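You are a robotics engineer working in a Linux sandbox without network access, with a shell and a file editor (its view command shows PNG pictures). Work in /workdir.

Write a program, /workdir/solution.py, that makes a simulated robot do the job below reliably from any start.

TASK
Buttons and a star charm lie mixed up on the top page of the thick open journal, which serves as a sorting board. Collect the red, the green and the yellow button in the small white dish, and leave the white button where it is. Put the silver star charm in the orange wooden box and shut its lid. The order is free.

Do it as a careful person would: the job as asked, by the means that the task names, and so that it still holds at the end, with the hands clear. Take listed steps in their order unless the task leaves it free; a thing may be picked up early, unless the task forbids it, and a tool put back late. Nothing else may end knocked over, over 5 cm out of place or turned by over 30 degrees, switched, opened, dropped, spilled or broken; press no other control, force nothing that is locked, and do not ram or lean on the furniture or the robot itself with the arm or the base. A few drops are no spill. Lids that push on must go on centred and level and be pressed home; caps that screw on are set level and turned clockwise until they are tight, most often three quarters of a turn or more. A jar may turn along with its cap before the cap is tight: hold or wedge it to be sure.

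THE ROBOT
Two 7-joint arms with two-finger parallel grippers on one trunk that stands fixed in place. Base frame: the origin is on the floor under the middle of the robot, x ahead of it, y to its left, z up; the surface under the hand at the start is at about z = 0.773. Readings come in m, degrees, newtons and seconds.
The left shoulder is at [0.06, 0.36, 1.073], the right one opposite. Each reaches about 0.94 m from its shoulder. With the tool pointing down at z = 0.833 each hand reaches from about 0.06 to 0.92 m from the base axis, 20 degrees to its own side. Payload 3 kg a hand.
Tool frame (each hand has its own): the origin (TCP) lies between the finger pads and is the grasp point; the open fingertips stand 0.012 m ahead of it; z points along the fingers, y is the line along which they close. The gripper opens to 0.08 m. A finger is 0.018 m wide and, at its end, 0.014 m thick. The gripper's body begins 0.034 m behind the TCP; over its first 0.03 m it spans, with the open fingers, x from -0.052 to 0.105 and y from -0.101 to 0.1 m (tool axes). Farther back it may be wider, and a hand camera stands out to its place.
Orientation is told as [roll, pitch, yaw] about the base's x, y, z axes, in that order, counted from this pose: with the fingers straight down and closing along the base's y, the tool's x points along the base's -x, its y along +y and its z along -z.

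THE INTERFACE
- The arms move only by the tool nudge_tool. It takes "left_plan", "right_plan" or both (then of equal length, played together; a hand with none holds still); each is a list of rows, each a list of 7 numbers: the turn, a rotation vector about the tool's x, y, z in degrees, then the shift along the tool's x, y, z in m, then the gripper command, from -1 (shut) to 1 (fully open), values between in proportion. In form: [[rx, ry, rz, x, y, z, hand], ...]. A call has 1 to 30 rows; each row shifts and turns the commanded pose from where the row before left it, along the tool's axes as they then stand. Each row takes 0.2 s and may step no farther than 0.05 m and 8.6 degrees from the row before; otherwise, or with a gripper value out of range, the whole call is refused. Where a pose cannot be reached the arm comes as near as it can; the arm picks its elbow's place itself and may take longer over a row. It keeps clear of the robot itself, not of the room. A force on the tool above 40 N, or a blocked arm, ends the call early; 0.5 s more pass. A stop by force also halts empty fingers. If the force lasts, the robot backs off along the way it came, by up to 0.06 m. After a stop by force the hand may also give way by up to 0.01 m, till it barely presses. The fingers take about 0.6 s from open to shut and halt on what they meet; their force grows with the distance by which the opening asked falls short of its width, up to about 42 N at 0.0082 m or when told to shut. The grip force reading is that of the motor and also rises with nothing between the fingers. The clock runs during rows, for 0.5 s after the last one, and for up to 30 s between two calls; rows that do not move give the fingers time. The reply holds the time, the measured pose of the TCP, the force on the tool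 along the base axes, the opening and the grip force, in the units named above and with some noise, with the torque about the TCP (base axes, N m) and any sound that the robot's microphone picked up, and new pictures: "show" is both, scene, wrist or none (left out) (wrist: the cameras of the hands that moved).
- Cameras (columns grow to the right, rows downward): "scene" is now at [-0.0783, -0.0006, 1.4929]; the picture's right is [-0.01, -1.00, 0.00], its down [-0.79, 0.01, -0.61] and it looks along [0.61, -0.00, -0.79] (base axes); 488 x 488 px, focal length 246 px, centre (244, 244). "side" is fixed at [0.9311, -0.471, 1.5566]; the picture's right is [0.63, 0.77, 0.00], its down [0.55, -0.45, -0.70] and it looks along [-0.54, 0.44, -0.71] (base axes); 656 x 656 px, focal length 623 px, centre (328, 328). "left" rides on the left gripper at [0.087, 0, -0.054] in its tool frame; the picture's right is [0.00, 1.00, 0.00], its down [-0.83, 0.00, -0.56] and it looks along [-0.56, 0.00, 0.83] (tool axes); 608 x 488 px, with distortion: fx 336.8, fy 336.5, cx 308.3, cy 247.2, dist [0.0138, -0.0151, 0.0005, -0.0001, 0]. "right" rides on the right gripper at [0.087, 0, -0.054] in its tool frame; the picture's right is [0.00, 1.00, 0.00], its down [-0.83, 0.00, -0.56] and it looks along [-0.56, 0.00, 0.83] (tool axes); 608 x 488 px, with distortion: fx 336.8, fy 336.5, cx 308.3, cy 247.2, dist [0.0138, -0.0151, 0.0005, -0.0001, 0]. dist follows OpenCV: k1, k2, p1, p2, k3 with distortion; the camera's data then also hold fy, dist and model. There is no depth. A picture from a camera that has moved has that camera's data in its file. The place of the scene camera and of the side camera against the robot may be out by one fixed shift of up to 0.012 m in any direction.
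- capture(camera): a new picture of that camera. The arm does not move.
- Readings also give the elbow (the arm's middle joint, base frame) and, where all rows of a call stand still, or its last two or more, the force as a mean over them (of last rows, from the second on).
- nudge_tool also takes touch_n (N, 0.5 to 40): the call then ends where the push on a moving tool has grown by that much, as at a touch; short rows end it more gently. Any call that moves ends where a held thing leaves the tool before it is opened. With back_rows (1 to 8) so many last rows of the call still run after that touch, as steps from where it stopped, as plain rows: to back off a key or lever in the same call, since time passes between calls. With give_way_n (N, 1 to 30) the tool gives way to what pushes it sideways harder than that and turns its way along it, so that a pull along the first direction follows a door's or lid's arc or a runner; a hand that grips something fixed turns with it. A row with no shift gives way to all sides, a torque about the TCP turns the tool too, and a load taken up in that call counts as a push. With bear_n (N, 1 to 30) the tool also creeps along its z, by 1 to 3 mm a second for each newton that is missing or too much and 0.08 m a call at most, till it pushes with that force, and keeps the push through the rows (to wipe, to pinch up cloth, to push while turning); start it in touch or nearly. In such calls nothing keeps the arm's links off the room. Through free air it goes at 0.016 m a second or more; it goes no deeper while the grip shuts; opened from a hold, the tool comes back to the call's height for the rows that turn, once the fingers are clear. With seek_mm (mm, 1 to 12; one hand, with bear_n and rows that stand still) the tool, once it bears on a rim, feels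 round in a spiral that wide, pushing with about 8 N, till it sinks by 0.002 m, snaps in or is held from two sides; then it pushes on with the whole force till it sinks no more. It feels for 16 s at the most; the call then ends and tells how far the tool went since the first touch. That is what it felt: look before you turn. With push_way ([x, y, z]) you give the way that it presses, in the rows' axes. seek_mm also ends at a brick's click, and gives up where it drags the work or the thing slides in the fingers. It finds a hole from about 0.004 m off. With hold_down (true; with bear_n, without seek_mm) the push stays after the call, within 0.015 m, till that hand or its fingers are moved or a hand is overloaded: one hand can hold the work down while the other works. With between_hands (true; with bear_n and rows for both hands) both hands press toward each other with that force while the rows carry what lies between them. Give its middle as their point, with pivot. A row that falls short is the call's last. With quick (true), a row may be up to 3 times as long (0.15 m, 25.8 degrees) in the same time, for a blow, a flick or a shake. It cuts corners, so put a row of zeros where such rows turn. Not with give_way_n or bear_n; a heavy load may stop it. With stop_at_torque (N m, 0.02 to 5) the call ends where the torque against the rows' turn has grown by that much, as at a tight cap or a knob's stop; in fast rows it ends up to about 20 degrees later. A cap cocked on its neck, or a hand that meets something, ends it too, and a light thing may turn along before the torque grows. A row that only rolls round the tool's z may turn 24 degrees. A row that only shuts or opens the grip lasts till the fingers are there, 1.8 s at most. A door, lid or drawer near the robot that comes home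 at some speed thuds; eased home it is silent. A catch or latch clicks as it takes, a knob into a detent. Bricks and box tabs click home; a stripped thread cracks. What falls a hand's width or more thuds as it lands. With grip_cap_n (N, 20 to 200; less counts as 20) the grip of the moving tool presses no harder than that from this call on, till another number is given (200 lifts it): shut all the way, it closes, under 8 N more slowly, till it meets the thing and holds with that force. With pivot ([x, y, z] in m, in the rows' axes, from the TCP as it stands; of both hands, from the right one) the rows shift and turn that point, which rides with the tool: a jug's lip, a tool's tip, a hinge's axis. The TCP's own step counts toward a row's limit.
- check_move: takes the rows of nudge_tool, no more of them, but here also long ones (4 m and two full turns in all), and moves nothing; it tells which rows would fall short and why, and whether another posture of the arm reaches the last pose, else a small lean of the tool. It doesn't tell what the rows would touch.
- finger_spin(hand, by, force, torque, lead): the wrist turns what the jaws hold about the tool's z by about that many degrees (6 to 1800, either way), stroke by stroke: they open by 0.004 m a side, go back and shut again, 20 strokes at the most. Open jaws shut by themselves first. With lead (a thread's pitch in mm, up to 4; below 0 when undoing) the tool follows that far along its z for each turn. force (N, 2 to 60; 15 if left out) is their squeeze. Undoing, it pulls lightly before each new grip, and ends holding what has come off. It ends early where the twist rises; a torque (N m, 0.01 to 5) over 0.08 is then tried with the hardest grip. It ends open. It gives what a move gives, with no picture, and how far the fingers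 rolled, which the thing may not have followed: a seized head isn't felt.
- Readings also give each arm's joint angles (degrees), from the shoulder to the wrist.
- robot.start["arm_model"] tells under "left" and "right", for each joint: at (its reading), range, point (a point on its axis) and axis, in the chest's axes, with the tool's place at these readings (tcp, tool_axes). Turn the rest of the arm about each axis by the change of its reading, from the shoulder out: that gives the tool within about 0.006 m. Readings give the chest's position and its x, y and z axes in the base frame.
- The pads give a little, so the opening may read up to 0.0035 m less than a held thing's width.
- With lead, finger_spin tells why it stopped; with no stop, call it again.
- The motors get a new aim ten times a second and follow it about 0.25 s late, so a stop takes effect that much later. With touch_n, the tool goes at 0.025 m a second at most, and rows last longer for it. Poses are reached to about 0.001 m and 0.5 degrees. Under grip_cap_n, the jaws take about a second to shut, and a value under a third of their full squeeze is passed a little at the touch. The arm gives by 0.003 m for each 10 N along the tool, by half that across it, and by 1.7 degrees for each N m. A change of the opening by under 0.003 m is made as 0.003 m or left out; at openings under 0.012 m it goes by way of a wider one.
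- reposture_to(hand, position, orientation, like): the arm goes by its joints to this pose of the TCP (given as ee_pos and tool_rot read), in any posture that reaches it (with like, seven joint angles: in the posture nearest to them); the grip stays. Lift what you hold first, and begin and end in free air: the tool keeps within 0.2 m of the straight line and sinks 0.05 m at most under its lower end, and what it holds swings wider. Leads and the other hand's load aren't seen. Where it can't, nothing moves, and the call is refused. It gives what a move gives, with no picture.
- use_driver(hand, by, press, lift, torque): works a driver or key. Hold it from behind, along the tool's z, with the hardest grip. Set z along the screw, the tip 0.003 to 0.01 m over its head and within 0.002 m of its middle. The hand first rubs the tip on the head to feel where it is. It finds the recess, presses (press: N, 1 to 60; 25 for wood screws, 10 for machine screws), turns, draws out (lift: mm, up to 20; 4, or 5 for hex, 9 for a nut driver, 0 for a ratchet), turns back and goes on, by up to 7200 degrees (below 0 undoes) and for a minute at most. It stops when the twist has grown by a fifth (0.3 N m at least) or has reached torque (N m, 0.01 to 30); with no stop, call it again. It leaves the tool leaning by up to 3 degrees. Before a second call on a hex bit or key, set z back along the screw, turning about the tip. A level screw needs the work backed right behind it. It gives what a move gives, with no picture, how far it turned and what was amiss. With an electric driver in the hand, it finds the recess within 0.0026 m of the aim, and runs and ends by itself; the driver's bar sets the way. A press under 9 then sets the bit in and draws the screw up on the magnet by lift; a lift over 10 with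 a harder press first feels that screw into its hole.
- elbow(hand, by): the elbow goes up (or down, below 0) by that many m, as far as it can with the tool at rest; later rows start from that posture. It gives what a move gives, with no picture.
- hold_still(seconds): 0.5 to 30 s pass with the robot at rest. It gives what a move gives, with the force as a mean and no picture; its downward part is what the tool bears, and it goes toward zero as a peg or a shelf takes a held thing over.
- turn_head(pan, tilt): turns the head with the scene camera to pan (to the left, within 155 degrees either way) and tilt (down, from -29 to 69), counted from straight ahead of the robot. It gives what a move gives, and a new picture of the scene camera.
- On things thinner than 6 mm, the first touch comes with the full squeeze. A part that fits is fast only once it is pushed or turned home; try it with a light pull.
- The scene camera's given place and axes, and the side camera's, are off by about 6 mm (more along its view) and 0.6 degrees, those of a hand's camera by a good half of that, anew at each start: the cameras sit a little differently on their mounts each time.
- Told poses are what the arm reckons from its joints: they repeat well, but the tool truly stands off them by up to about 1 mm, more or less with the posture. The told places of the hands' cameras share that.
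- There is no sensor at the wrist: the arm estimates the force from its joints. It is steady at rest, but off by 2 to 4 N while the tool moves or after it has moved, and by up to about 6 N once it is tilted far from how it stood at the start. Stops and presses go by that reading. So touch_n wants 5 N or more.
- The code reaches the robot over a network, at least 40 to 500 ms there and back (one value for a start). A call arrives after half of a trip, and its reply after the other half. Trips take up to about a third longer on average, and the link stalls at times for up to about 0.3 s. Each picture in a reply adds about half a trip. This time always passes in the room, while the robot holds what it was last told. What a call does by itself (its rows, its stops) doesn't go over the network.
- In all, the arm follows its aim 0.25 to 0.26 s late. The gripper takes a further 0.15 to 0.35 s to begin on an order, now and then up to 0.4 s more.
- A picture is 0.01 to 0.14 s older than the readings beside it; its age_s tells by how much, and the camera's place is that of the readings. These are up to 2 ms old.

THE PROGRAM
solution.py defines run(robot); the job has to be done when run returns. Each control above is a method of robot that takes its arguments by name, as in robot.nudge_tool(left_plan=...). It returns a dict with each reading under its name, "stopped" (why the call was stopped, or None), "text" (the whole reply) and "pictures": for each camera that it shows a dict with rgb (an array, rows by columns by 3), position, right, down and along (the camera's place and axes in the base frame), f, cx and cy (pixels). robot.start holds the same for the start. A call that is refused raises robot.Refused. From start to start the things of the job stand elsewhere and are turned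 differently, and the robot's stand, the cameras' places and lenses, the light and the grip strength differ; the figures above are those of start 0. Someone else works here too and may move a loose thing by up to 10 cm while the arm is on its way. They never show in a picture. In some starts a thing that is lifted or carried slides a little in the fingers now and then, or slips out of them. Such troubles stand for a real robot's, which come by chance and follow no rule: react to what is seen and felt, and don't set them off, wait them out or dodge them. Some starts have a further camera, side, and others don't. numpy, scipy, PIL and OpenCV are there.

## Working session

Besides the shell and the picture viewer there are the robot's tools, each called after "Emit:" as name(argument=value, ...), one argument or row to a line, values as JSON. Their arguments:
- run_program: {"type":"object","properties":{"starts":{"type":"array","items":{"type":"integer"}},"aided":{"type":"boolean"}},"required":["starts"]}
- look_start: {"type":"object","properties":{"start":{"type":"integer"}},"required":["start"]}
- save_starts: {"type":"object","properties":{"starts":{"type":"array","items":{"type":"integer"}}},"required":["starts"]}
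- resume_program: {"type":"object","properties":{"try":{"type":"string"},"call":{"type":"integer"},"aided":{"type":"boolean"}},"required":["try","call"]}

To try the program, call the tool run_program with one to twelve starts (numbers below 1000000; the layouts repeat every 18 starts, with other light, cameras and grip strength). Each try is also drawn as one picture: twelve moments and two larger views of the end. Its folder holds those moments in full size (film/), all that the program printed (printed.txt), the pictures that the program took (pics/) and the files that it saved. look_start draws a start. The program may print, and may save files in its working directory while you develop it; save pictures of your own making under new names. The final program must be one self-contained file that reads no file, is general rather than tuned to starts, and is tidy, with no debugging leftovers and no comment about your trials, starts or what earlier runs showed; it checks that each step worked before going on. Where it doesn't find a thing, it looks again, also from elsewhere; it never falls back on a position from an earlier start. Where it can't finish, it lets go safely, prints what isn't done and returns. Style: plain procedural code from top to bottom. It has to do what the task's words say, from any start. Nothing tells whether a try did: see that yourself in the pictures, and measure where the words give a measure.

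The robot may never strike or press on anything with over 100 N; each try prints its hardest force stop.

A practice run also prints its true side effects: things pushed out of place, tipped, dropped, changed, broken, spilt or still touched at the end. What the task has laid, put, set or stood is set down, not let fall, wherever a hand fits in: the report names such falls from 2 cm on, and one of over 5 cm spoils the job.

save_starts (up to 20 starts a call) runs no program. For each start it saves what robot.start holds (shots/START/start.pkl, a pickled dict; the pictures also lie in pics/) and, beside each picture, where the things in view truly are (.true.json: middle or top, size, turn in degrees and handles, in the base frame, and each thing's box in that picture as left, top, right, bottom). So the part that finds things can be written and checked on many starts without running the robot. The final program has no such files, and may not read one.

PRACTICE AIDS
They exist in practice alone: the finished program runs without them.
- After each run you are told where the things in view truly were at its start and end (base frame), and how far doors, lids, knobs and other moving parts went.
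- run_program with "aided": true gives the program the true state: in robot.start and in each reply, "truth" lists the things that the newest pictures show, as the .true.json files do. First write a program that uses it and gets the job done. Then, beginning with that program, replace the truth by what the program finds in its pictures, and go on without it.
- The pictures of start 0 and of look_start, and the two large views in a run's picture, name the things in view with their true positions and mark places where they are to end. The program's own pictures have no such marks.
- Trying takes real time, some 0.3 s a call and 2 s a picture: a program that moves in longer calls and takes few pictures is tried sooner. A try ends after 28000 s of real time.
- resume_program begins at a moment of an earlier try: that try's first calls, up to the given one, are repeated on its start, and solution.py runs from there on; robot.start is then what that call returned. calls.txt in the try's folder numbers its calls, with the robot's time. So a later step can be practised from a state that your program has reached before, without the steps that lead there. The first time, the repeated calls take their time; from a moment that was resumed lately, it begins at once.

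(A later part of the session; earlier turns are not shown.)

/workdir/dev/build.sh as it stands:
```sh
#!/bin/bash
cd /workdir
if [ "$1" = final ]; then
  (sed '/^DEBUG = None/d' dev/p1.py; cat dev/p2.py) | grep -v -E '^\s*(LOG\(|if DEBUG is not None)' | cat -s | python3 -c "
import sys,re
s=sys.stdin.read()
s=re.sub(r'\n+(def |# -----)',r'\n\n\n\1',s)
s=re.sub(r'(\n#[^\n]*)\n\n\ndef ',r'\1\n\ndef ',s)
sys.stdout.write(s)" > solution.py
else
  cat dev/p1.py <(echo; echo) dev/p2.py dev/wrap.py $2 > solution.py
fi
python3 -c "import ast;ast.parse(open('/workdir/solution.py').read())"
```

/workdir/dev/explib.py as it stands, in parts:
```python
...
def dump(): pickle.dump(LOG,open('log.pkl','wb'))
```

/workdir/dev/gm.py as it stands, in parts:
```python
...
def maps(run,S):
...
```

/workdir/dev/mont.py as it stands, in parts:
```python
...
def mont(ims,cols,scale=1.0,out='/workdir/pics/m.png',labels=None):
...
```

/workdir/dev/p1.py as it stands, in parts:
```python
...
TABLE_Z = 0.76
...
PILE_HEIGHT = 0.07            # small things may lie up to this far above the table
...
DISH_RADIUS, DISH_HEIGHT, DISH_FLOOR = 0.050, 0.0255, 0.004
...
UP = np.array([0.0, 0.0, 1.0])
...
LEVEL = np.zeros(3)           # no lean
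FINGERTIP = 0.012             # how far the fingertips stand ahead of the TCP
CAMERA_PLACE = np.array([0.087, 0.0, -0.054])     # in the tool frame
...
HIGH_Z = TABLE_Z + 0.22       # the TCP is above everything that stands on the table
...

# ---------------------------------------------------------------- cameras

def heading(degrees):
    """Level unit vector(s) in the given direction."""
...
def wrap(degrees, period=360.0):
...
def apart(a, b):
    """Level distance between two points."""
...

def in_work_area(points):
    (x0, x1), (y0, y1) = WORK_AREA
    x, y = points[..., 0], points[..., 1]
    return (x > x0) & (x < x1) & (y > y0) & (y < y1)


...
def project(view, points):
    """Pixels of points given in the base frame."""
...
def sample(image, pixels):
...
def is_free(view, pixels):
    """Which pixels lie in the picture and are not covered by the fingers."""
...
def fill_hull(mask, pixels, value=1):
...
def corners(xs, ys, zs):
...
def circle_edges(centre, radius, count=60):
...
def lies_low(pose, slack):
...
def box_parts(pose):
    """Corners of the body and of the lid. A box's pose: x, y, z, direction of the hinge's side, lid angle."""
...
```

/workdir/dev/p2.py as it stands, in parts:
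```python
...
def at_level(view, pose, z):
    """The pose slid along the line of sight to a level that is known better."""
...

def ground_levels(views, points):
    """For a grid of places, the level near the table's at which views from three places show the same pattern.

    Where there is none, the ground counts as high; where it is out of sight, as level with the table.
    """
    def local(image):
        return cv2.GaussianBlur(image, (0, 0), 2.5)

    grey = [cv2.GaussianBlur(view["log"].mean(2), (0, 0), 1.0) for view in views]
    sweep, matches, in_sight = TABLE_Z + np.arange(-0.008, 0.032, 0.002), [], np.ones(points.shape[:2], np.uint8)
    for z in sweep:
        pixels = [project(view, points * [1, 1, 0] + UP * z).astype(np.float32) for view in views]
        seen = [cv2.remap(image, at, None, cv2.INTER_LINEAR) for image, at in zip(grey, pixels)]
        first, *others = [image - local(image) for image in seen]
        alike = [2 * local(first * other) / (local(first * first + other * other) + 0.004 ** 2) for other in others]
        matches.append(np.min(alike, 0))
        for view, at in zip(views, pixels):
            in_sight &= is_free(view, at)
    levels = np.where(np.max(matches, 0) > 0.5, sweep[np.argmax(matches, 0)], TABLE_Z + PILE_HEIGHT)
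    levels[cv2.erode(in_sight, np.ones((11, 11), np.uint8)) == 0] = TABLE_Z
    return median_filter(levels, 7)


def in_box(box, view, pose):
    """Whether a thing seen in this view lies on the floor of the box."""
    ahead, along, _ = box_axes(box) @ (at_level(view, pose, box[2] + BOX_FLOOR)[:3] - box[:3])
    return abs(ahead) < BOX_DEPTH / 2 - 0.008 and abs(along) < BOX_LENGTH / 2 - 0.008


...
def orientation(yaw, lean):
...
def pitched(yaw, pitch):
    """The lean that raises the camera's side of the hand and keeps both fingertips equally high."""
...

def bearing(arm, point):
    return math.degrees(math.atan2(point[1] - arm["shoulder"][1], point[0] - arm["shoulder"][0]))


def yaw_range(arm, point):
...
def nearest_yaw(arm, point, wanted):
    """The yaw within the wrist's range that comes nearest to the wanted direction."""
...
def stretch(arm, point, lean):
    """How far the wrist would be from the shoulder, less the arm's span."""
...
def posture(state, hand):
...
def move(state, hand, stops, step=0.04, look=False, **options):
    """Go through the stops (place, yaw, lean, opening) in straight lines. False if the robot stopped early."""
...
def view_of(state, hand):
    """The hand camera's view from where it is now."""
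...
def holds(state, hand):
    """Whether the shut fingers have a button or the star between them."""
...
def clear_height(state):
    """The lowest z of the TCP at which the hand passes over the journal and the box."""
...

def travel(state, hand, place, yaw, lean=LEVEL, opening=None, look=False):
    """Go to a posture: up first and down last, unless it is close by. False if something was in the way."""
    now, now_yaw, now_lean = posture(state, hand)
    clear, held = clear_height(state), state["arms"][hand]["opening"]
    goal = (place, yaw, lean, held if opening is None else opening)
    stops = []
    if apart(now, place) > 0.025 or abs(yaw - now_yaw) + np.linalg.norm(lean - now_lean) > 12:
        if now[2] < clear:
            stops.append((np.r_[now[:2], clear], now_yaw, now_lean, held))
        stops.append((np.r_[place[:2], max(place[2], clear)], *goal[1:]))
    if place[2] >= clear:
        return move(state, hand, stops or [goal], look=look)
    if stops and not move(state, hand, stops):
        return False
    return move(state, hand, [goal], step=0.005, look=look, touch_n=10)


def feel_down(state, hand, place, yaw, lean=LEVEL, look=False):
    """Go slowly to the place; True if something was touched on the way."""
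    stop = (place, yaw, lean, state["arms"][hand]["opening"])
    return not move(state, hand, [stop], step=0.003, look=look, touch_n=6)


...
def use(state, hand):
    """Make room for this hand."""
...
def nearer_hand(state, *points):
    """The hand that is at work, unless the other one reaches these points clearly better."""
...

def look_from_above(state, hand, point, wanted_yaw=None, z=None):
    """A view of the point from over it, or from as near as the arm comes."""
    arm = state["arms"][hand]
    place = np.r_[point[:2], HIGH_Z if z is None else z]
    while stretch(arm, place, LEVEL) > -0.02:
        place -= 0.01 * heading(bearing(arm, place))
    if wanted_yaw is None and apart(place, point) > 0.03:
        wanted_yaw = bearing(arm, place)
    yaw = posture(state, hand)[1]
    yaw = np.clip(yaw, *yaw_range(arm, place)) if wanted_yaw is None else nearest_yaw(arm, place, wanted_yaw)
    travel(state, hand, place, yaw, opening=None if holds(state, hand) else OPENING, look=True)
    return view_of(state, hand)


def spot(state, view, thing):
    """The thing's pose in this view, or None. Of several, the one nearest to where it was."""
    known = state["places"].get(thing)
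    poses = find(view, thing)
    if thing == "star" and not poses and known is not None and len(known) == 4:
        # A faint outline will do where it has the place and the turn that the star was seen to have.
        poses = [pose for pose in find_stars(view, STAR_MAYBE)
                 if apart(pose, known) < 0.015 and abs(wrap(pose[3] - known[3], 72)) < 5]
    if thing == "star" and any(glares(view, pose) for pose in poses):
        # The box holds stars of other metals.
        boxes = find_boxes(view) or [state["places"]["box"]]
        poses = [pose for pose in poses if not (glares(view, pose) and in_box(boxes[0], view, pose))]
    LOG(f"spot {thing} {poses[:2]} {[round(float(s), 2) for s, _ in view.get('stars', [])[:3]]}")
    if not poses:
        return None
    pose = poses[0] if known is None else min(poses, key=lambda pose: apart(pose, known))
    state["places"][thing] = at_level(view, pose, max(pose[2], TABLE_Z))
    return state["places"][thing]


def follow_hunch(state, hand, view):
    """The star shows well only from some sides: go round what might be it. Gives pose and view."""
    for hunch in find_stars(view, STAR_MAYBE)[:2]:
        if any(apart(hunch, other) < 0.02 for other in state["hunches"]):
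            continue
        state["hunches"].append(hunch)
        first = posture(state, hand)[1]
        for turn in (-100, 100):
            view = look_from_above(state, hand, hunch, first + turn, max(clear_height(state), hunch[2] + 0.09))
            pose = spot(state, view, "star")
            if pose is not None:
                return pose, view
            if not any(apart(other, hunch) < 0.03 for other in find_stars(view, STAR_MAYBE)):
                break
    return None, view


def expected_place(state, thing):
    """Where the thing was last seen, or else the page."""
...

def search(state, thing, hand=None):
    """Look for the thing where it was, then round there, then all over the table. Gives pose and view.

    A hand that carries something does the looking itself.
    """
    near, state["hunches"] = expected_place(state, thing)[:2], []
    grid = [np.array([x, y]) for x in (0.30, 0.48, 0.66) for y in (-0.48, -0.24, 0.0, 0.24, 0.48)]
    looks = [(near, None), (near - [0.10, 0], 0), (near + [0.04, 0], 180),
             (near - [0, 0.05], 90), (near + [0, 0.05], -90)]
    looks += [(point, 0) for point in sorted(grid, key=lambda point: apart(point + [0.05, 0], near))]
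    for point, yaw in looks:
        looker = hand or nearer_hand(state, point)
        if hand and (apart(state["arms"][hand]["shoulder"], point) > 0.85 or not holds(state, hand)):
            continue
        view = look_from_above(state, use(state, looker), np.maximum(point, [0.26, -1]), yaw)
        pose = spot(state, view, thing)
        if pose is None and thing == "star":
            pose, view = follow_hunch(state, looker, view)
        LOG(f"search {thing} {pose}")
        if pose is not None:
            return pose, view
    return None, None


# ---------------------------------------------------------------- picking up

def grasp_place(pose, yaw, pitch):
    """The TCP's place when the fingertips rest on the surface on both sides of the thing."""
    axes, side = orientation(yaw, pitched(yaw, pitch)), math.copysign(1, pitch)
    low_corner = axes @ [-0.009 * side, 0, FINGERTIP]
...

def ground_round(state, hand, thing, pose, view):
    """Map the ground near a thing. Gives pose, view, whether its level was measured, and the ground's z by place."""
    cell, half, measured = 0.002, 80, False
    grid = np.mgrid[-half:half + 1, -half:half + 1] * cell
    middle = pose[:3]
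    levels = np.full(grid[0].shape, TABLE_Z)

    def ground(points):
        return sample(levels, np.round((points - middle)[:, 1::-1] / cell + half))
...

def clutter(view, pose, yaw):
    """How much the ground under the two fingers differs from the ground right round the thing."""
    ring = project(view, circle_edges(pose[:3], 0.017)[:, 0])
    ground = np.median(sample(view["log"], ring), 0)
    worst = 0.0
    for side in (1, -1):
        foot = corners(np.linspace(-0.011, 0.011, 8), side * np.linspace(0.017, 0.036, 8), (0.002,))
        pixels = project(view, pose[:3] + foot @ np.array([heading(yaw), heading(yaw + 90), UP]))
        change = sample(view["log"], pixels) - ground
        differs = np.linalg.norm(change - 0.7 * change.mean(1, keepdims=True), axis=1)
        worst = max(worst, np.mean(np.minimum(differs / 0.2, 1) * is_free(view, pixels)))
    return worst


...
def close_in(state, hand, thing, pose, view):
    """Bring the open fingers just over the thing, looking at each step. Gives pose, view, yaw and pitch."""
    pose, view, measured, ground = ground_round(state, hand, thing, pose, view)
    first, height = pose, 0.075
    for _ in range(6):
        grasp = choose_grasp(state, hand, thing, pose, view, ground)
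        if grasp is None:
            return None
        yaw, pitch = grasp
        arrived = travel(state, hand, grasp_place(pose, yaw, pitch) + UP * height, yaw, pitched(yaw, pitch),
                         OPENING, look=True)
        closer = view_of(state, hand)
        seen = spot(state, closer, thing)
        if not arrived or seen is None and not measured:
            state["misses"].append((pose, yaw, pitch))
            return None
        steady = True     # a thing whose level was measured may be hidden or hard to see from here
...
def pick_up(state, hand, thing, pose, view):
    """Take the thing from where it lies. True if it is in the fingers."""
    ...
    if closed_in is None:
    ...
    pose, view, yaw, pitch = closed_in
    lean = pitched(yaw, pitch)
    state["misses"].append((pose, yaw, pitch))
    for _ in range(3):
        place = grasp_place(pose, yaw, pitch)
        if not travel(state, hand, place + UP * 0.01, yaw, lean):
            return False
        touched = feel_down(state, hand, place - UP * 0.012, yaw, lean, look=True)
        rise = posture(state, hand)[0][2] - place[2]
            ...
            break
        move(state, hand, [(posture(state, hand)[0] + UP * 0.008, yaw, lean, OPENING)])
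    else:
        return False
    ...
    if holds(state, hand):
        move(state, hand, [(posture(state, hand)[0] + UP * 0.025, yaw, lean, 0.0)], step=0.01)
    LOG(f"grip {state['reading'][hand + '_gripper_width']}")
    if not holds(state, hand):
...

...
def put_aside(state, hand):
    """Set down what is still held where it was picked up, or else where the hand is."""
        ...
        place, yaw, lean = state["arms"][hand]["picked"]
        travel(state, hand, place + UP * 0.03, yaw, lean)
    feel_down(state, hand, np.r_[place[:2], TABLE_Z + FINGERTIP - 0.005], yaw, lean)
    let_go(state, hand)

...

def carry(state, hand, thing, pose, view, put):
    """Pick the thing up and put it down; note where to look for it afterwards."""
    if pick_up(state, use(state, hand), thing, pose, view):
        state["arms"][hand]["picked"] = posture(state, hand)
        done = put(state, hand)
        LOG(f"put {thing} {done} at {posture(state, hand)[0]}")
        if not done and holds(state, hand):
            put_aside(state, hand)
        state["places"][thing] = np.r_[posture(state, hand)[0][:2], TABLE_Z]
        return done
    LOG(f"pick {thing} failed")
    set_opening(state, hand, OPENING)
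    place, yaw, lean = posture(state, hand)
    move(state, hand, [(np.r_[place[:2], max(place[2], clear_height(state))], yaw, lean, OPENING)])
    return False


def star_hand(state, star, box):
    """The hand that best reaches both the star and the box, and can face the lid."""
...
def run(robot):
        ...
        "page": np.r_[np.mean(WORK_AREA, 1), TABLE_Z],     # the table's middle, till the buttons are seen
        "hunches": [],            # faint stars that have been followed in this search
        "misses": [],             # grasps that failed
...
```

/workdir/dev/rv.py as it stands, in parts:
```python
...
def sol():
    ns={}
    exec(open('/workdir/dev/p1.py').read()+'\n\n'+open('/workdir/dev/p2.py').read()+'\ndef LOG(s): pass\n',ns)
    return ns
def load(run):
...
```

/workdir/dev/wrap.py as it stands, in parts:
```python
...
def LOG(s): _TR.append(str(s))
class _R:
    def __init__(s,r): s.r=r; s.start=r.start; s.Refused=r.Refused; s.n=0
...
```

View /workdir/pics/m.png

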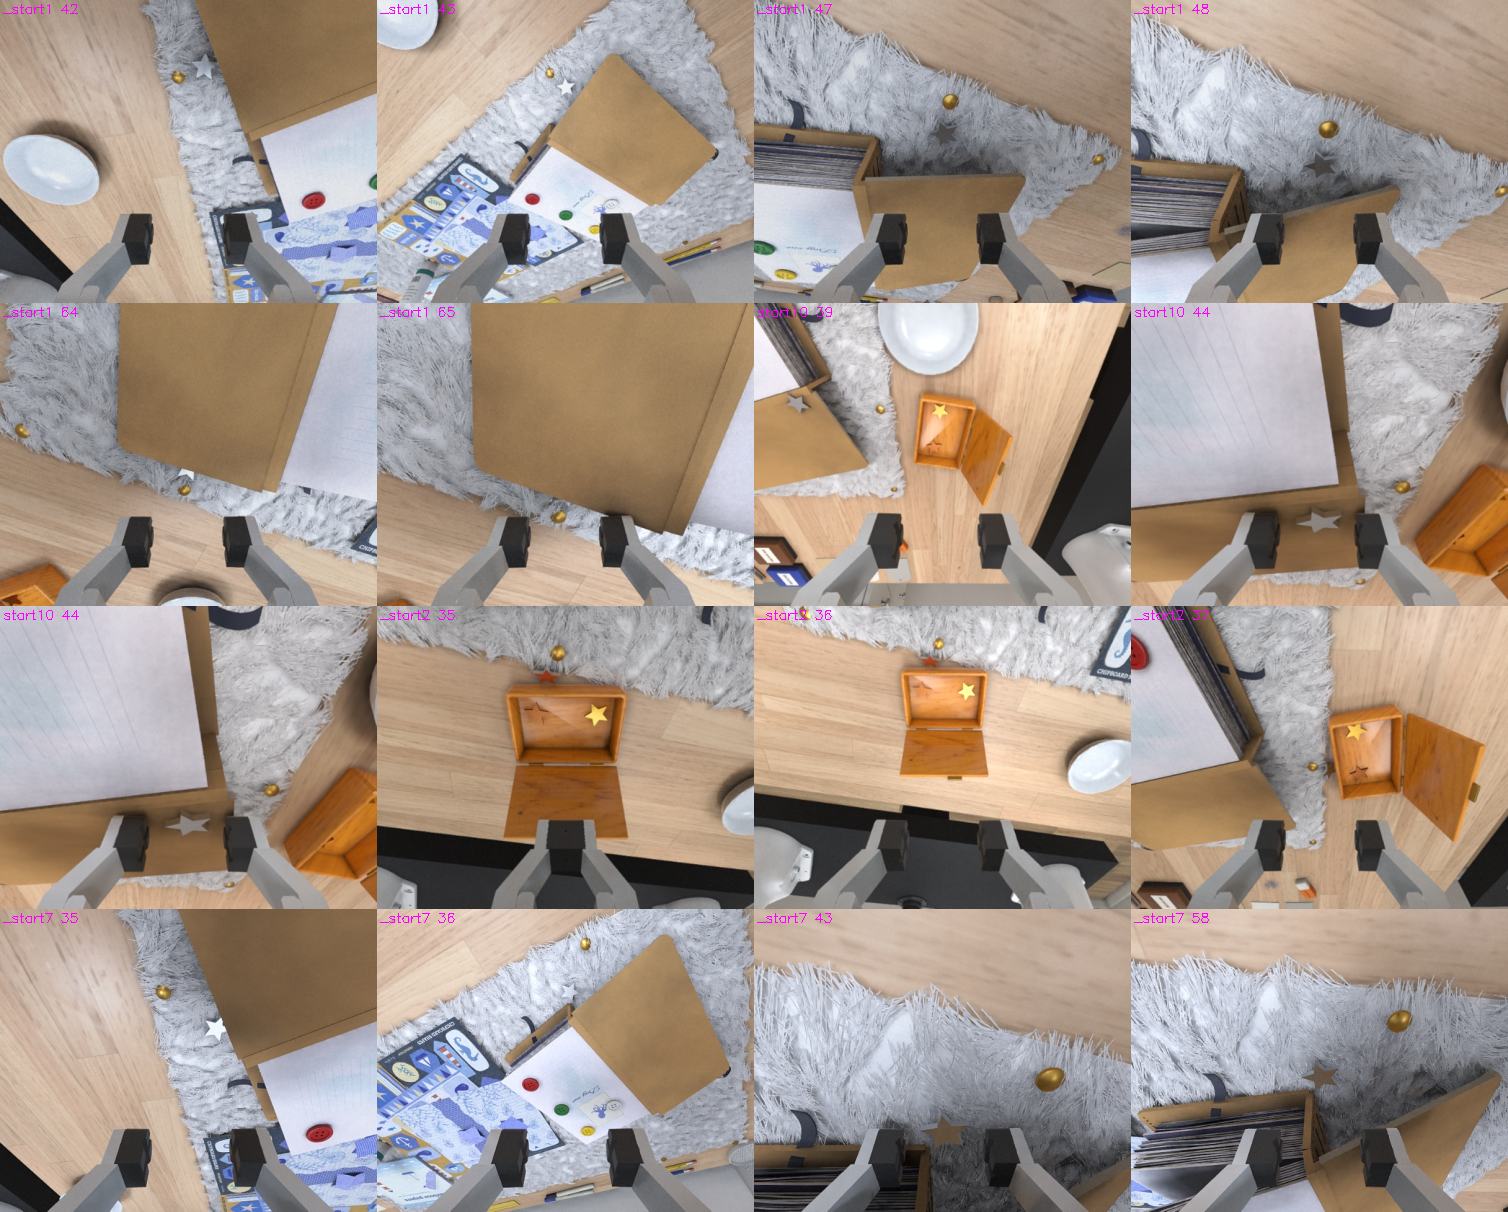

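```bash
cd /workdir
sed -n '/\[39\]/,/\[62\]/p' runs/011_start10/trace.txt | sed -E 's/array//g; s/ +/ /g; s/nudge //' | cut -c1-120; python3 - <<'E'
import json,glob
seen={}
for f in sorted(glob.glob('/workdir/shots/0/pics/*.true.json')):
    for t in json.load(open(f))['things']:
        if 'journal' in t['name'] or 'rug' in t['name'] or 'brad' in t['name']: seen[t['name']+str(t['centre'])]={k:v for k,v in t.items() if k!='box'}
for v in seen.values(): print(v)
E
```

```text
 [39] right n15 t135.3 [0.4244, -0.0253, 0.9804] [0.0, -0.4, 90.3] w0.036 PIC 
spot star [([ 0.5845, -0.0226, 0.8085, 8.8073])] [0.69, 0.0, 0.0]
search star [ 0.5845 -0.0226 0.8085 8.8073]
spot box [([ 0.425 , 0.0346, 0.7591, 171.1248, 110. ])] [0.69, 0.0, 0.0]
grasp [ 2.4209 98.8073 0. ]
 [40] right n7 t140.5 [0.5849, -0.0235, 0.8945] [0.0, 0.2, 98.5] w0.036 PIC 
spot star [([ 0.5705, -0.0184, 0.8082, 9.9938])] [0.69, 0.2, 0.15]
grasp [ 2.7304 99.9938 0. ]
 [41] right n3 t144.7 [0.5707, -0.0187, 0.8961] [0.0, 0.2, 100.0] w0.036 PIC 
spot star [([ 0.572 , -0.0204, 0.8108, 9.552 ])] [0.7, 0.31, 0.08]
grasp [ 2.7364 99.552 0. ]
 [42] right n11 t150.3 [0.5715, -0.0203, 0.8528] [0.0, -0.3, 99.5] w0.036 PIC 
spot star [([ 0.5721, -0.0183, 0.8131, 6.4413])] [0.6, 0.21, 0.09]
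 [43] right n4 t153.7 [0.5719, -0.0183, 0.8355] [0.1, 0.1, 96.5] w0.036 
 [44] right n10 t155.0 [0.572, -0.018, 0.8342] [0.0, 0.1, 96.5] w0.036 PIC stopped in row 3 (right hand): the force on t
pick star failed
 [45] right n1 t156.0 [0.5719, -0.0178, 0.8341] [0.1, 0.1, 96.5] w0.036 
 [46] right n2 t157.2 [0.5715, -0.0179, 0.8902] [0.1, 0.1, 96.6] w0.036 ['heard: thud'] 
 [47] right n5 t158.9 [0.5725, -0.0186, 0.9795] [-0.1, 0.0, 96.5] w0.036 PIC 
spot star [([ 0.5694, -0.0097, 0.8048, 8.4291])] [0.72, 0.11, 0.0]
search star [ 0.5694 -0.0097 0.8048 8.4291]
spot box [([ 0.4213, 0.0356, 0.7568, 170.4682, 110. ]), ([ 0.4216, 0.0355, 0.7574, 170.6045, 110. ])] [0.72, 0.11, 0.0]
grasp [ 1.6745 62.4291 0. ]
 [48] right n7 t164.4 [0.569, -0.0102, 0.8921] [-0.3, 0.0, 62.3] w0.036 PIC 
spot star [([ 0.5729, -0.0114, 0.8122, 6.8315])] [0.72, 0.17, 0.08]
grasp [ 1.2931 60.8315 0. ]
 [49] right n10 t169.9 [0.5729, -0.0108, 0.8539] [0.1, 0.2, 61.4] w0.036 PIC 
spot star [([ 0.5746, -0.0076, 0.8098, 6.4562])] [0.6, 0.2, 0.15]
 [50] right n5 t173.5 [0.5743, -0.0072, 0.8354] [0.0, -0.2, 60.1] w0.0357 
 [51] right n11 t174.7 [0.5746, -0.0079, 0.8354] [0.0, -0.1, 60.1] w0.036 PIC stopped in row 2 (right hand): the force o
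pick star failed
 [52] right n1 t175.8 [0.5747, -0.0081, 0.8353] [-0.2, 0.0, 60.0] w0.036 
 [53] right n2 t177.1 [0.5751, -0.0075, 0.8895] [0.0, -0.1, 60.1] w0.036 ['heard: thud'] 
 [54] right n5 t178.8 [0.5741, -0.0086, 0.9799] [0.0, -0.1, 60.1] w0.036 PIC 
spot star [([ 0.5721, -0.0138, 0.8115, 9.5507])] [0.74, 0.11, 0.0]
search star [ 0.5721 -0.0138 0.8115 9.5507]
spot box [([ 0.4233, 0.0344, 0.7574, 171.1254, 110. ])] [0.74, 0.11, 0.0]
grasp [ 2.5549 -8.4493 0. ]
 [55] right n12 t185.6 [0.5726, -0.014, 0.8987] [0.1, 0.0, -8.3] w0.036 PIC 
spot star [([ 0.5708, -0.0169, 0.8195, 8.0364])] [0.76, 0.26, 0.12]
grasp [ 2.2999 -45.9636 0. ]
 [56] right n6 t190.3 [0.5703, -0.0161, 0.8908] [-0.3, 0.2, -46.2] w0.036 
 [57] right n8 t192.6 [0.5716, -0.0173, 0.8612] [0.1, -0.2, -45.9] w0.036 PIC 
spot star [([ 0.5698, -0.0172, 0.8213, 8.3402])] [0.53, 0.14, 0.12]
 [58] right n4 t195.7 [0.5706, -0.0175, 0.8433] [0.0, -0.2, -45.4] w0.036 
 [59] right n10 t197.6 [0.5697, -0.017, 0.8355] [0.0, -0.2, -45.5] w0.036 PIC stopped in row 6 (right hand): the force o
touch star rise 2.2 seen False off -1.6 -0.0 yaw -46 pitch 0 pose [ 0.5685 -0.0158 0.8235 8.3402]
 [60] right n1 t199.1 [0.569, -0.0174, 0.835] [0.1, 0.2, -45.5] w0.0 
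grip 0.0
pick star failed
 [61] right n1 t200.5 [0.5694, -0.0172, 0.8355] [0.1, 0.2, -45.5] w0.0357 ['heard: thud'] 
 [62] right n2 t201.6 [0.5696, -0.0177, 0.8892] [0.1, 0.2, -45.5] w0.036 
{'name': 'journal cover', 'centre': [0.686, 0.14, 0.81], 'handles': [[0.672, 0.195, 0.8]], 'moves': 'turns', 'axis': [-0.96, -0.27, 0.0], 'pivot': [0.697, 0.083, 0.824], 'now': 190.0, 'shut_open': [0.0, 190.0]}
```

```bash
cd /workdir; cp dev/p1.py dev/p1_v3.py; cp dev/p2.py dev/p2_v3.py; python3 - <<'E'
p=open('dev/p2.py').read()
def swap(a,b,new):
    global p
    i=p.index(a); j=p.index(b,i); p=p[:i]+new+p[j:]
def rep(a,b):
    global p
    assert p.count(a)==1,(a,p.count(a)); p=p.replace(a,b)

swap('def ground_levels','def in_box','''def triangulate(sightings):
    """The point nearest to the lines of sight of (pose, view) pairs; None if they hardly cross."""
    normal, total = np.zeros((3, 3)), np.zeros(3)
    for pose, view in sightings:
        ray = pose[:3] - view["pos"]
        sideways = np.eye(3) - np.outer(ray, ray) / (ray @ ray)
        normal, total = normal + sideways, total + sideways @ view["pos"]
    return np.linalg.solve(normal, total) if np.linalg.eigvalsh(normal)[0] > 0.006 else None


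def ground_levels(views, points):
    """For a grid of places, the level near the table's at which the views show the same pattern.

    Where there is none, the ground counts as high; where it is out of sight, as low.
    """
    def local(image):
        return cv2.GaussianBlur(image, (0, 0), 2.0)

    grey = [cv2.GaussianBlur(view["log"].mean(2), (0, 0), 0.9) for view in views]
    sights = [cv2.erode(is_free(view, project(view, points)).astype(np.uint8), np.ones((13, 13), np.uint8))
              for view in views]
    sweep, matches = TABLE_Z + np.arange(-0.008, 0.026, 0.002), []
    for z in sweep:
        seen = [cv2.remap(image, project(view, points * [1, 1, 0] + UP * z).astype(np.float32), None, cv2.INTER_LINEAR)
                for view, image in zip(views, grey)]
        first, *others = [image - local(image) for image in seen]
        alike = [2 * local(first * other) / (local(first * first + other * other) + 0.004 ** 2) for other in others]
        matches.append(np.where(sights[0] & np.array(sights[1:]), alike, 1).min(0))
    return median_filter(np.where(np.max(matches, 0) > 0.5, sweep[np.argmax(matches, 0)], TABLE_Z + PILE_HEIGHT), 7)


''')

swap('def travel','def feel_down','''def drawn_back(place, lean, by):
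    """The place from which the hand comes down by so much along its fingers."""
    fingers = orientation(0, lean)[:, 2]
    return place + fingers * by / fingers[2]


def travel(state, hand, place, yaw, lean=LEVEL, opening=None, look=False):
    """Go to a posture: up first and down last, unless it is close by. False if something was in the way."""
    now, now_yaw, now_lean = posture(state, hand)
    clear, held = clear_height(state), state["arms"][hand]["opening"]
    goal = (place, yaw, lean, held if opening is None else opening)
    up, over = drawn_back(now, now_lean, max(clear - now[2], 0)), drawn_back(place, lean, max(clear - place[2], 0))
    stops = []
    if apart(up, over) > 0.025 or abs(yaw - now_yaw) + np.linalg.norm(lean - now_lean) > 12:
        stops = [(up, now_yaw, now_lean, held)] * int(now[2] < clear) + [(over, *goal[1:])]
    if place[2] >= clear:
        return move(state, hand, stops or [goal], look=look)
    if stops and not move(state, hand, stops):
        return False
    return move(state, hand, [goal], step=0.005, look=look, touch_n=10)


def draw_back(state, hand, by, opening):
    """Rise along the fingers, at first slowly, so that nothing that they pressed on springs back."""
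    place, yaw, lean = posture(state, hand)
    heights = [height for height in (0.002, 0.004, 0.007, 0.011, 0.017) if height < by] + [by]
    move(state, hand, [(drawn_back(place, lean, height), yaw, lean, opening) for height in heights], step=0.02)


''')

swap('def look_from_above','def spot','''def look_from_above(state, hand, point, wanted_yaw=None, z=HIGH_Z, pitch=0):
    """A view with the hand over the point, or as near as the arm comes."""
    arm = state["arms"][hand]
    place = np.r_[point[:2], z]
    while stretch(arm, place, pitched(wanted_yaw or 0, pitch)) > -0.02:
        place -= 0.01 * heading(bearing(arm, place))
    if wanted_yaw is None and apart(place, point) > 0.03:
        wanted_yaw = bearing(arm, place)
    yaw = posture(state, hand)[1]
    yaw = np.clip(yaw, *yaw_range(arm, place)) if wanted_yaw is None else nearest_yaw(arm, place, wanted_yaw)
    travel(state, hand, place, yaw, pitched(yaw, pitch), None if holds(state, hand) else OPENING, look=True)
    return view_of(state, hand)


''')
rep('''        first = posture(state, hand)[1]
        for turn in (-100, 100):
            view = look_from_above(state, hand, hunch, first + turn, max(clear_height(state), hunch[2] + 0.09))
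''','''        first = posture(state, hand)[1]
        # Away from the page, tall things may stand.
        z = max(clear_height(state), hunch[2] + 0.09) if apart(hunch, state["page"]) < 0.2 else HIGH_Z
        for turn in (-100, 100):
            view = look_from_above(state, hand, hunch, first + turn, z)
''')
rep('''def bearing(arm, point):
    return math.degrees(math.atan2(point[1] - arm["shoulder"][1], point[0] - arm["shoulder"][0]))
''','''def bearing(arm, point):
    return direction(arm["shoulder"], point)
''')
swap('def search','# ------','''def search(state, thing, hand=None):
    """Look for the thing where it was, back along the way it was carried, round there, then all over the table.

    A hand that carries something does the looking itself. Gives pose and view.
    """
    near, state["hunches"] = expected_place(state, thing), []
    looks = [(near, None)]
    for point in state["trails"].get(thing, []):
        yaw = direction(point, state["page"])
        looks.append((point + 0.03 * heading(yaw), yaw))
    looks += [(near - back * heading(yaw), yaw) for back, yaw in ((0.1, 0), (0.04, 180), (0.05, 90), (0.05, -90))]
    grid = corners((0.30, 0.48, 0.66), (-0.48, -0.24, 0.0, 0.24, 0.48), (TABLE_Z,))
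    looks += [(point, 0) for point in sorted(grid, key=lambda point: apart(point + 0.05 * heading(0), near))]
    for point, yaw in looks:
        looker = hand or nearer_hand(state, point)
        if hand and (apart(state["arms"][hand]["shoulder"], point) > 0.85 or not holds(state, hand)):
            continue
        view = look_from_above(state, use(state, looker), np.maximum(point[:2], [0.26, -1]), yaw)
        pose = spot(state, view, thing)
        if pose is None and thing == "star":
            pose, view = follow_hunch(state, looker, view)
        LOG(f"search {thing} {pose}")
        if pose is not None:
            state["trails"][thing] = []
            return pose, view
    return None, None


''')

swap('def ground_round','def clutter','''def look_round(state, hand, thing, pose, view):
    """Look at a thing from three places. Gives pose, view, whether its level could be measured, and the views."""
    yaw = nearest_yaw(state["arms"][hand], pose, direction(pose, state["page"]))
    place = pose[:3] - orientation(yaw, pitched(yaw, 12)) @ CAMERA_PLACE
    views = [look_from_above(state, hand, place, yaw, pitch=12)]
    place = posture(state, hand)[0]
    views += [look_from_above(state, hand, place - 0.05 * heading(yaw + turn), yaw, pitch=12) for turn in (35, -35)]
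    sightings = [(spot(state, other, thing), other) for other in views] + [(pose, view)]
    sightings = [(seen, other) for seen, other in sightings if seen is not None]
    point = triangulate(sightings)
    (pose, view), measured = sightings[0], point is not None and lies_low(point, 0.008)
    measured = measured and all(apart(at_level(other, seen, point[2]), point) < 0.004 for seen, other in sightings)
    LOG(f"ground level {0 if point is None else point[2]:.4f} n {len(sightings)} {measured} {point} {[round(s[0][2], 4) for s in sightings]}")
    if measured:
        pose = at_level(view, pose, point[2])
    state["places"][thing] = pose
    return pose, view, measured, views


def ground_round(state, pose, views):
    """A function that gives the ground's z near a thing, where that is higher than the thing lies."""
    cell, half = 0.002, 80
    grid = np.mgrid[-half:half + 1, -half:half + 1] * cell
    levels = np.zeros(grid[0].shape)
    if views and pose[2] < TABLE_Z + 0.03:
        levels = ground_levels(views, pose[:3] + np.stack([grid[0], grid[1], levels], -1))
        levels[levels < pose[2] + 0.007] = 0
    solids = list(box_parts(state["places"]["box"])) if "box" in state["places"] else []
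    if "dish" in state["places"]:
        solids.append(circle_edges(state["places"]["dish"] + UP * DISH_HEIGHT, DISH_RADIUS)[:, 0])
    for solid in sorted(solids, key=lambda solid: solid[:, 2].max()):
        fill_hull(levels, (solid - pose[:3])[:, 1::-1] / cell + half, solid[:, 2].max() + 0.004)
    LOG(MAP(levels, views, pose))
    return lambda points: sample(levels, np.round((points - pose[:3])[:, 1::-1] / cell + half))


def obstruction(ground, pose, yaw, pitch):
    """How much the ground is in the way of the fingers, the hand's body and the camera's line of sight."""
    lean = pitched(yaw, pitch)
    place, axes = grasp_place(pose, yaw, pitch), orientation(yaw, lean)
    fingers = np.concatenate([corners((-wide, 0, wide), np.outer((1, -1), (0.018, 0.025, outer)).flat, (z,))
                              for wide, outer, z in ((0.009, 0.032, FINGERTIP), (0.011, 0.038, -0.01),
                                                     (0.012, 0.042, -0.02), (0.013, 0.046, -0.03))])
    body = corners(np.linspace(-0.052, 0.105, 14), np.linspace(-0.1, 0.1, 17), (-0.034,))
    sight = np.linspace(pose[:3], drawn_back(place, lean, 0.03) + axes @ CAMERA_PLACE, 20)[3:]
    total = 0.0
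    for weight, points in ((1.5, place + fingers @ axes.T), (1.0, place + body @ axes.T), (0.1, sight)):
        depth = np.clip((ground(points) - points[:, 2] - 0.001) / 0.012, 0, 1)
        total += weight * math.sqrt(np.mean(depth ** 2))
    return total


''')
rep("np.outer((1, -1), (0.018, 0.025, outer)).flat","np.outer((1, -1), (0.018, 0.025, outer)).ravel()")
rep('''    pose, view, measured, ground = ground_round(state, hand, thing, pose, view)
    first, height = pose, 0.075
''','''    measured, views = False, []
    if pose[2] < TABLE_Z + 0.045 or any(apart(pose, miss[0]) < 0.02 for miss in state["misses"]):
        pose, view, measured, views = look_round(state, hand, thing, pose, view)
    ground, first, height = ground_round(state, pose, views), pose, 0.075
''')
rep('''        arrived = travel(state, hand, grasp_place(pose, yaw, pitch) + UP * height, yaw, pitched(yaw, pitch),
                         OPENING, look=True)
''','''        lean = pitched(yaw, pitch)
        arrived = travel(state, hand, drawn_back(grasp_place(pose, yaw, pitch), lean, height), yaw, lean, OPENING, True)
''')
rep("travel(state, hand, place + UP * 0.01, yaw, lean):","travel(state, hand, drawn_back(place, lean, 0.01), yaw, lean):")
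rep("feel_down(state, hand, place - UP * 0.012, yaw, lean, look=True)","feel_down(state, hand, drawn_back(place, lean, -0.012), yaw, lean, look=True)")
rep('''        move(state, hand, [(posture(state, hand)[0] + UP * 0.008, yaw, lean, OPENING)])
''','''        draw_back(state, hand, 0.008, OPENING)
''')
rep('''        move(state, hand, [(posture(state, hand)[0] + UP * 0.025, yaw, lean, 0.0)], step=0.01)
''','''        draw_back(state, hand, 0.025, 0.0)
''')
rep('''        travel(state, hand, place + UP * 0.03, yaw, lean)
    feel_down(state, hand, np.r_[place[:2], TABLE_Z + FINGERTIP - 0.005], yaw, lean)
''','''        travel(state, hand, place, yaw, lean)
    feel_down(state, hand, drawn_back(place, lean, TABLE_Z + FINGERTIP - 0.005 - place[2]), yaw, lean)
''')
swap('def carry','def star_hand','''def carry(state, hand, thing, pose, view, put):
    """Pick the thing up and put it down; note where to look for it afterwards."""
    if not pick_up(state, use(state, hand), thing, pose, view):
        LOG(f"pick {thing} failed")
        draw_back(state, hand, 0.03, OPENING)
        return False
    picked = state["arms"][hand]["picked"] = posture(state, hand)
    done = put(state, hand)
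    LOG(f"put {thing} {done} at {posture(state, hand)[0]}")
    if not done and holds(state, hand):
        put_aside(state, hand)
    end = state["places"][thing] = np.r_[posture(state, hand)[0][:2], TABLE_Z]
    state["trails"][thing] = np.linspace(end, picked[0], 2 + int(apart(end, picked[0]) / 0.06))
    return done


''')
rep('''        "hunches": [], ''','''        "trails": {},             # the way back from where a thing left the fingers
        "hunches": [], ''')
open('dev/p2.py','w').write(p)
p=open('dev/p1.py').read()
rep('''def in_work_area''','''def direction(a, b):
    """The level direction from one point to another, in degrees."""
    return math.degrees(math.atan2(b[1] - a[1], b[0] - a[0]))


def in_work_area''')
open('dev/p1.py','w').write(p)
p=open('dev/wrap.py').read()
rep("class _R:","""_MAPS=[]
def MAP(levels,views,pose):
    if not views: return 'map -'
    g=np.mgrid[-80:81,-80:81]*.002; pts=pose[:3]+np.stack([g[0],g[1],0*g[0]],-1)
    top=cv2.remap(np.clip(np.exp(views[0]['log'])-25,0,255).astype(np.uint8),project(views[0],pts).astype(np.float32),None,1)
    _MAPS.append((levels.copy(),top,pose.copy())); _pk.dump(_MAPS,open('maps.pkl','wb')); return f'map {len(_MAPS)}'
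class _R:""")
open('dev/wrap.py','w').write(p)
E
sed -i "s/def LOG(s): pass\\\\n'/def LOG(s): pass\\\\ndef MAP(*a): pass\\\\n'/" dev/rv.py; grep -n MAP dev/rv.py
cat > dev/res.py <<'E'
# python3 res.py RUN CALL thing hand -> dev/resume_x.py : state for resuming after a drop
from rv import *
import re
run,call,thing=sys.argv[1],int(sys.argv[2]),sys.argv[3]
d=f'/workdir/runs/{run}'; R=load(d); S=sol()
arms={h:S['describe_arm'](R[0],h) for h in ('left','right')}
for h in arms:
    for r in R[1:3]:
        if h in (r.get('pictures') or {}):
            e,s=S['mount_error'](r,h)
            if s>arms[h]['error_score']: arms[h].update(error=e,error_score=s)
T=open(d+'/trace.txt').read()
places=eval(re.search(r'survey (.*)',T)[1],{'array':np.array})
hand='left' if 'left_plan' in R[call]['_k'] else 'right'
arms[hand]['opening']=0.0
pick=[r for r in R[:call] if r.get('_name')=='nudge_tool' and hand+'_plan' in r['_k'] and .01<r[hand+'_gripper_width']<.027][0][hand+'_ee_pos']
end=np.r_[R[call][hand+'_ee_pos'][:2],.76]
st=dict(arms=arms,hand=hand,places=dict(places,**{thing:end}),page=np.median([places[c] for c in S['BUTTONS']],0),trails={thing:np.linspace(end,pick,2+int(S['apart'](end,pick)/.06))})
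np.set_printoptions(precision=8,linewidth=300)
open('/workdir/dev/resume_x.py','w').write(f'''
from numpy import array, float32
_ST={st!r}
def describe_arm(start,hand): return _ST['arms'][hand]
def survey(state): state.update(_ST)
def collect_buttons(state): pass
def shut_lid(state): pass
ATTEMPTS=5
''')
E
cat > dev/maps.py <<'E'
from rv import *
ims=[];L=[]
for run in sys.argv[1:]:
  for d in sorted(glob.glob(f'/workdir/runs/{run}*')):
    try: M=pickle.load(open(d+'/maps.pkl','rb'))
    except FileNotFoundError: continue
    for k,(lv,top,pose) in enumerate(M[:8]):
        o=top[...,::-1].astype(float); hi=np.clip((lv-pose[2])/.03,0,1)[...,None]*.45
        o=(o*(1-hi)+hi*np.array([0,0,255])).astype(np.uint8)[20:141,20:141]
        o=cv2.resize(o,None,fx=2.5,fy=2.5); cv2.circle(o,(151,151),15,(0,255,0),1)
        ims.append(np.ascontiguousarray(o[::-1,::-1])); L.append(f'{d[-9:]} {k+1}')
mont(ims,min(4,len(ims)),1,labels=L)
E
cd dev; python3 res.py 011_start1 18 star && cd .. && dev/build.sh dev dev/resume_x.py; sed -n '/\[1[6-9]\]/p' runs/011_start1/trace.txt | cut -c1-100; sed -n 15,20p runs/011_start1/calls.txt | cut -c1-100
```

```text
8:    exec(open('/workdir/dev/p1.py').read()+'\n\n'+open('/workdir/dev/p2.py').read()+'\ndef LOG(s): pass\ndef MAP(*a): pass\n',ns)
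  [16] nudge left n3 t57.0 [0.6782, -0.0225, 0.8595] [0.1, -0.2, -107.5] w0.0203   
  [17] nudge left n6 t59.9 [0.539, 0.0551, 0.89] [-0.1, 0.2, -107.5] w0.0203   
  [18] nudge left n1 t62.1 [0.539, 0.0562, 0.89] [-0.1, 0.1, -107.5] w0.0303   
  [19] nudge left n1 t63.6 [0.5389, 0.0562, 0.89] [-0.1, 0.2, -107.5] w0.0   
15 55.5 s nudge_tool
16 57.0 s nudge_tool
17 59.9 s nudge_tool
18 62.1 s nudge_tool
19 63.6 s nudge_tool
20 66.5 s nudge_tool
```

```bash
cd /workdir/dev; python3 res.py 011_start1 19 star && cd .. && dev/build.sh dev dev/resume_x.py
```

```text
(no output)
```

Emit:
resume_program(
  try="011_start1",
  call=19,
  aided=true,
)

```text
start 1: the program ran to its end; ended at 452 s after 70 calls; force stops 2, the hardest at 43 N; side effects: none; picture: runs/012_start1/film.png
truly, at the start (base frame, m): star charm middle [0.62, -0.012, 0.824], turned -90.0 degrees; wooden trinket box middle [0.294, 0.159, 0.774], turned 138.0 degrees; trinket box lid middle [0.26, 0.122, 0.821], turned to 110.0 degrees (shut 0.0, open 110.0); button middle [0.617, -0.074, 0.824], turned -90.0 degrees; trinket dish middle [0.349, -0.025, 0.773], turned -139.0 degrees; button middle [0.674, -0.058, 0.824], turned -90.0 degrees; button middle [0.732, -0.042, 0.824], turned -90.0 degrees; seahorse chipboard shape middle [0.56, -0.151, 0.775], turned -90.0 degrees; lighthouse chipboard shape middle [0.562, -0.18, 0.775], turned -90.0 degrees; sailing boat chipboard shape middle [0.548, -0.217, 0.775], turned -90.0 degrees; eraser middle [0.52, 0.35, 0.766], turned -70.0 degrees; kelp chipboard shape middle [0.55, -0.261, 0.775], turned -90.0 degrees; jellyfish chipboard shape middle [0.655, -0.158, 0.775], turned -90.0 degrees; first journal insert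 middle [0.664, -0.023, 0.817], turned to -0.0 degrees (shut 0.0, open 180.0); journal cover middle [0.636, 0.09, 0.81], turned to 190.0 degrees (shut 0.0, open 190.0); chipboard backing board middle [0.667, -0.202, 0.773], turned -90.0 degrees
truly, at the end (base frame, m): star charm middle [0.554, 0.057, 0.774], turned -66.0 degrees; wooden trinket box middle [0.294, 0.159, 0.774], turned 138.0 degrees; trinket box lid middle [0.26, 0.122, 0.821], turned to 110.0 degrees (shut 0.0, open 110.0); button middle [0.617, -0.074, 0.824], turned -90.0 degrees; trinket dish middle [0.349, -0.025, 0.773], turned -139.0 degrees; button middle [0.674, -0.058, 0.824], turned -90.0 degrees; button middle [0.732, -0.042, 0.824], turned -90.0 degrees; glue cap middle [0.662, -0.46, 0.935], turned 162.0 degrees; blank hang tag middle [0.535, 0.48, 0.761], turned -88.0 degrees; kelp sticker middle [0.543, -0.404, 0.774], its own corners [[0.529, -0.375, 0.774], [0.529, -0.432, 0.774], [0.557, -0.432, 0.774], [0.557, -0.375, 0.774]], 100% lying open; eraser middle [0.52, 0.35, 0.766], turned -70.0 degrees; fair winds sticker middle [0.576, -0.404, 0.774], its own corners [[0.564, -0.375, 0.774], [0.563, -0.432, 0.774], [0.588, -0.432, 0.774], [0.588, -0.375, 0.774]], 100% lying open; glue bottle middle [0.662, -0.46, 0.858], turned 162.0 degrees; bone folder middle [0.55, -0.621, 0.776], turned -78.0 degrees; starfish sticker middle [0.571, -0.342, 0.774], its own corners [[0.551, -0.316, 0.774], [0.551, -0.368, 0.774], [0.601, -0.368, 0.774], [0.601, -0.316, 0.774]], 100% lying open; blank hang tag middle [0.615, 0.48, 0.761], turned -94.0 degrees
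truly, parts that move: trinket box lid turns from 0 (shut) to 110 (open) degrees: 110 at the start, 110 to 110 on the way, 110 at the end; first journal insert turns from 0 (shut) to 180 (open) degrees: -0 at the start, -0 to -0 on the way, -0 at the end; journal cover turns from 0 (shut) to 190 (open) degrees: 190 at the start, 190 to 190 on the way, 190 at the end; second journal insert turns from 0 (shut) to 175 (open) degrees: -0 at the start, -0 to -0 on the way, -0 at the end; third journal insert turns from 0 (shut) to 160 (open) degrees: -0 at the start, -0 to -0 on the way, -0 at the end
Not done: the red button is not in the dish; the green button is not in the dish; the yellow button is not in the dish; the star is not in the box; the lid is not shut.
```

```bash
cd /workdir; ls runs | tail -2; dev/dr.sh 012; grep 'ground level' runs/012*/trace.txt | cut -c1-170 | sed 's/np.float64//g'; cd dev; python3 maps.py 012
```

```text
011_start7
012_start1
== /workdir/runs/012_start1/trace.txt
. found[2](0.532 0.055) lv0.773 t[r-0.2 F] grip0.0{c11.8 y-157 p24} FAIL[11]{c11.8 y-157 p24} found[15](0.538 0.056) lv0.775 t[r-2.2 F] grip0.0{c14.6 y-160 p27} FAIL[24]{c14.6 y-160 p27}....................
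ground level 0.7731 n 4 True [0.5319 0.0552 0.7731] [(0.764), (0.76), (0.7702), (0.7686)]
ground level 0.7750 n 4 True [0.5366 0.0544 0.775 ] [(0.7621), (0.76), (0.7621), (0.7623)]
```

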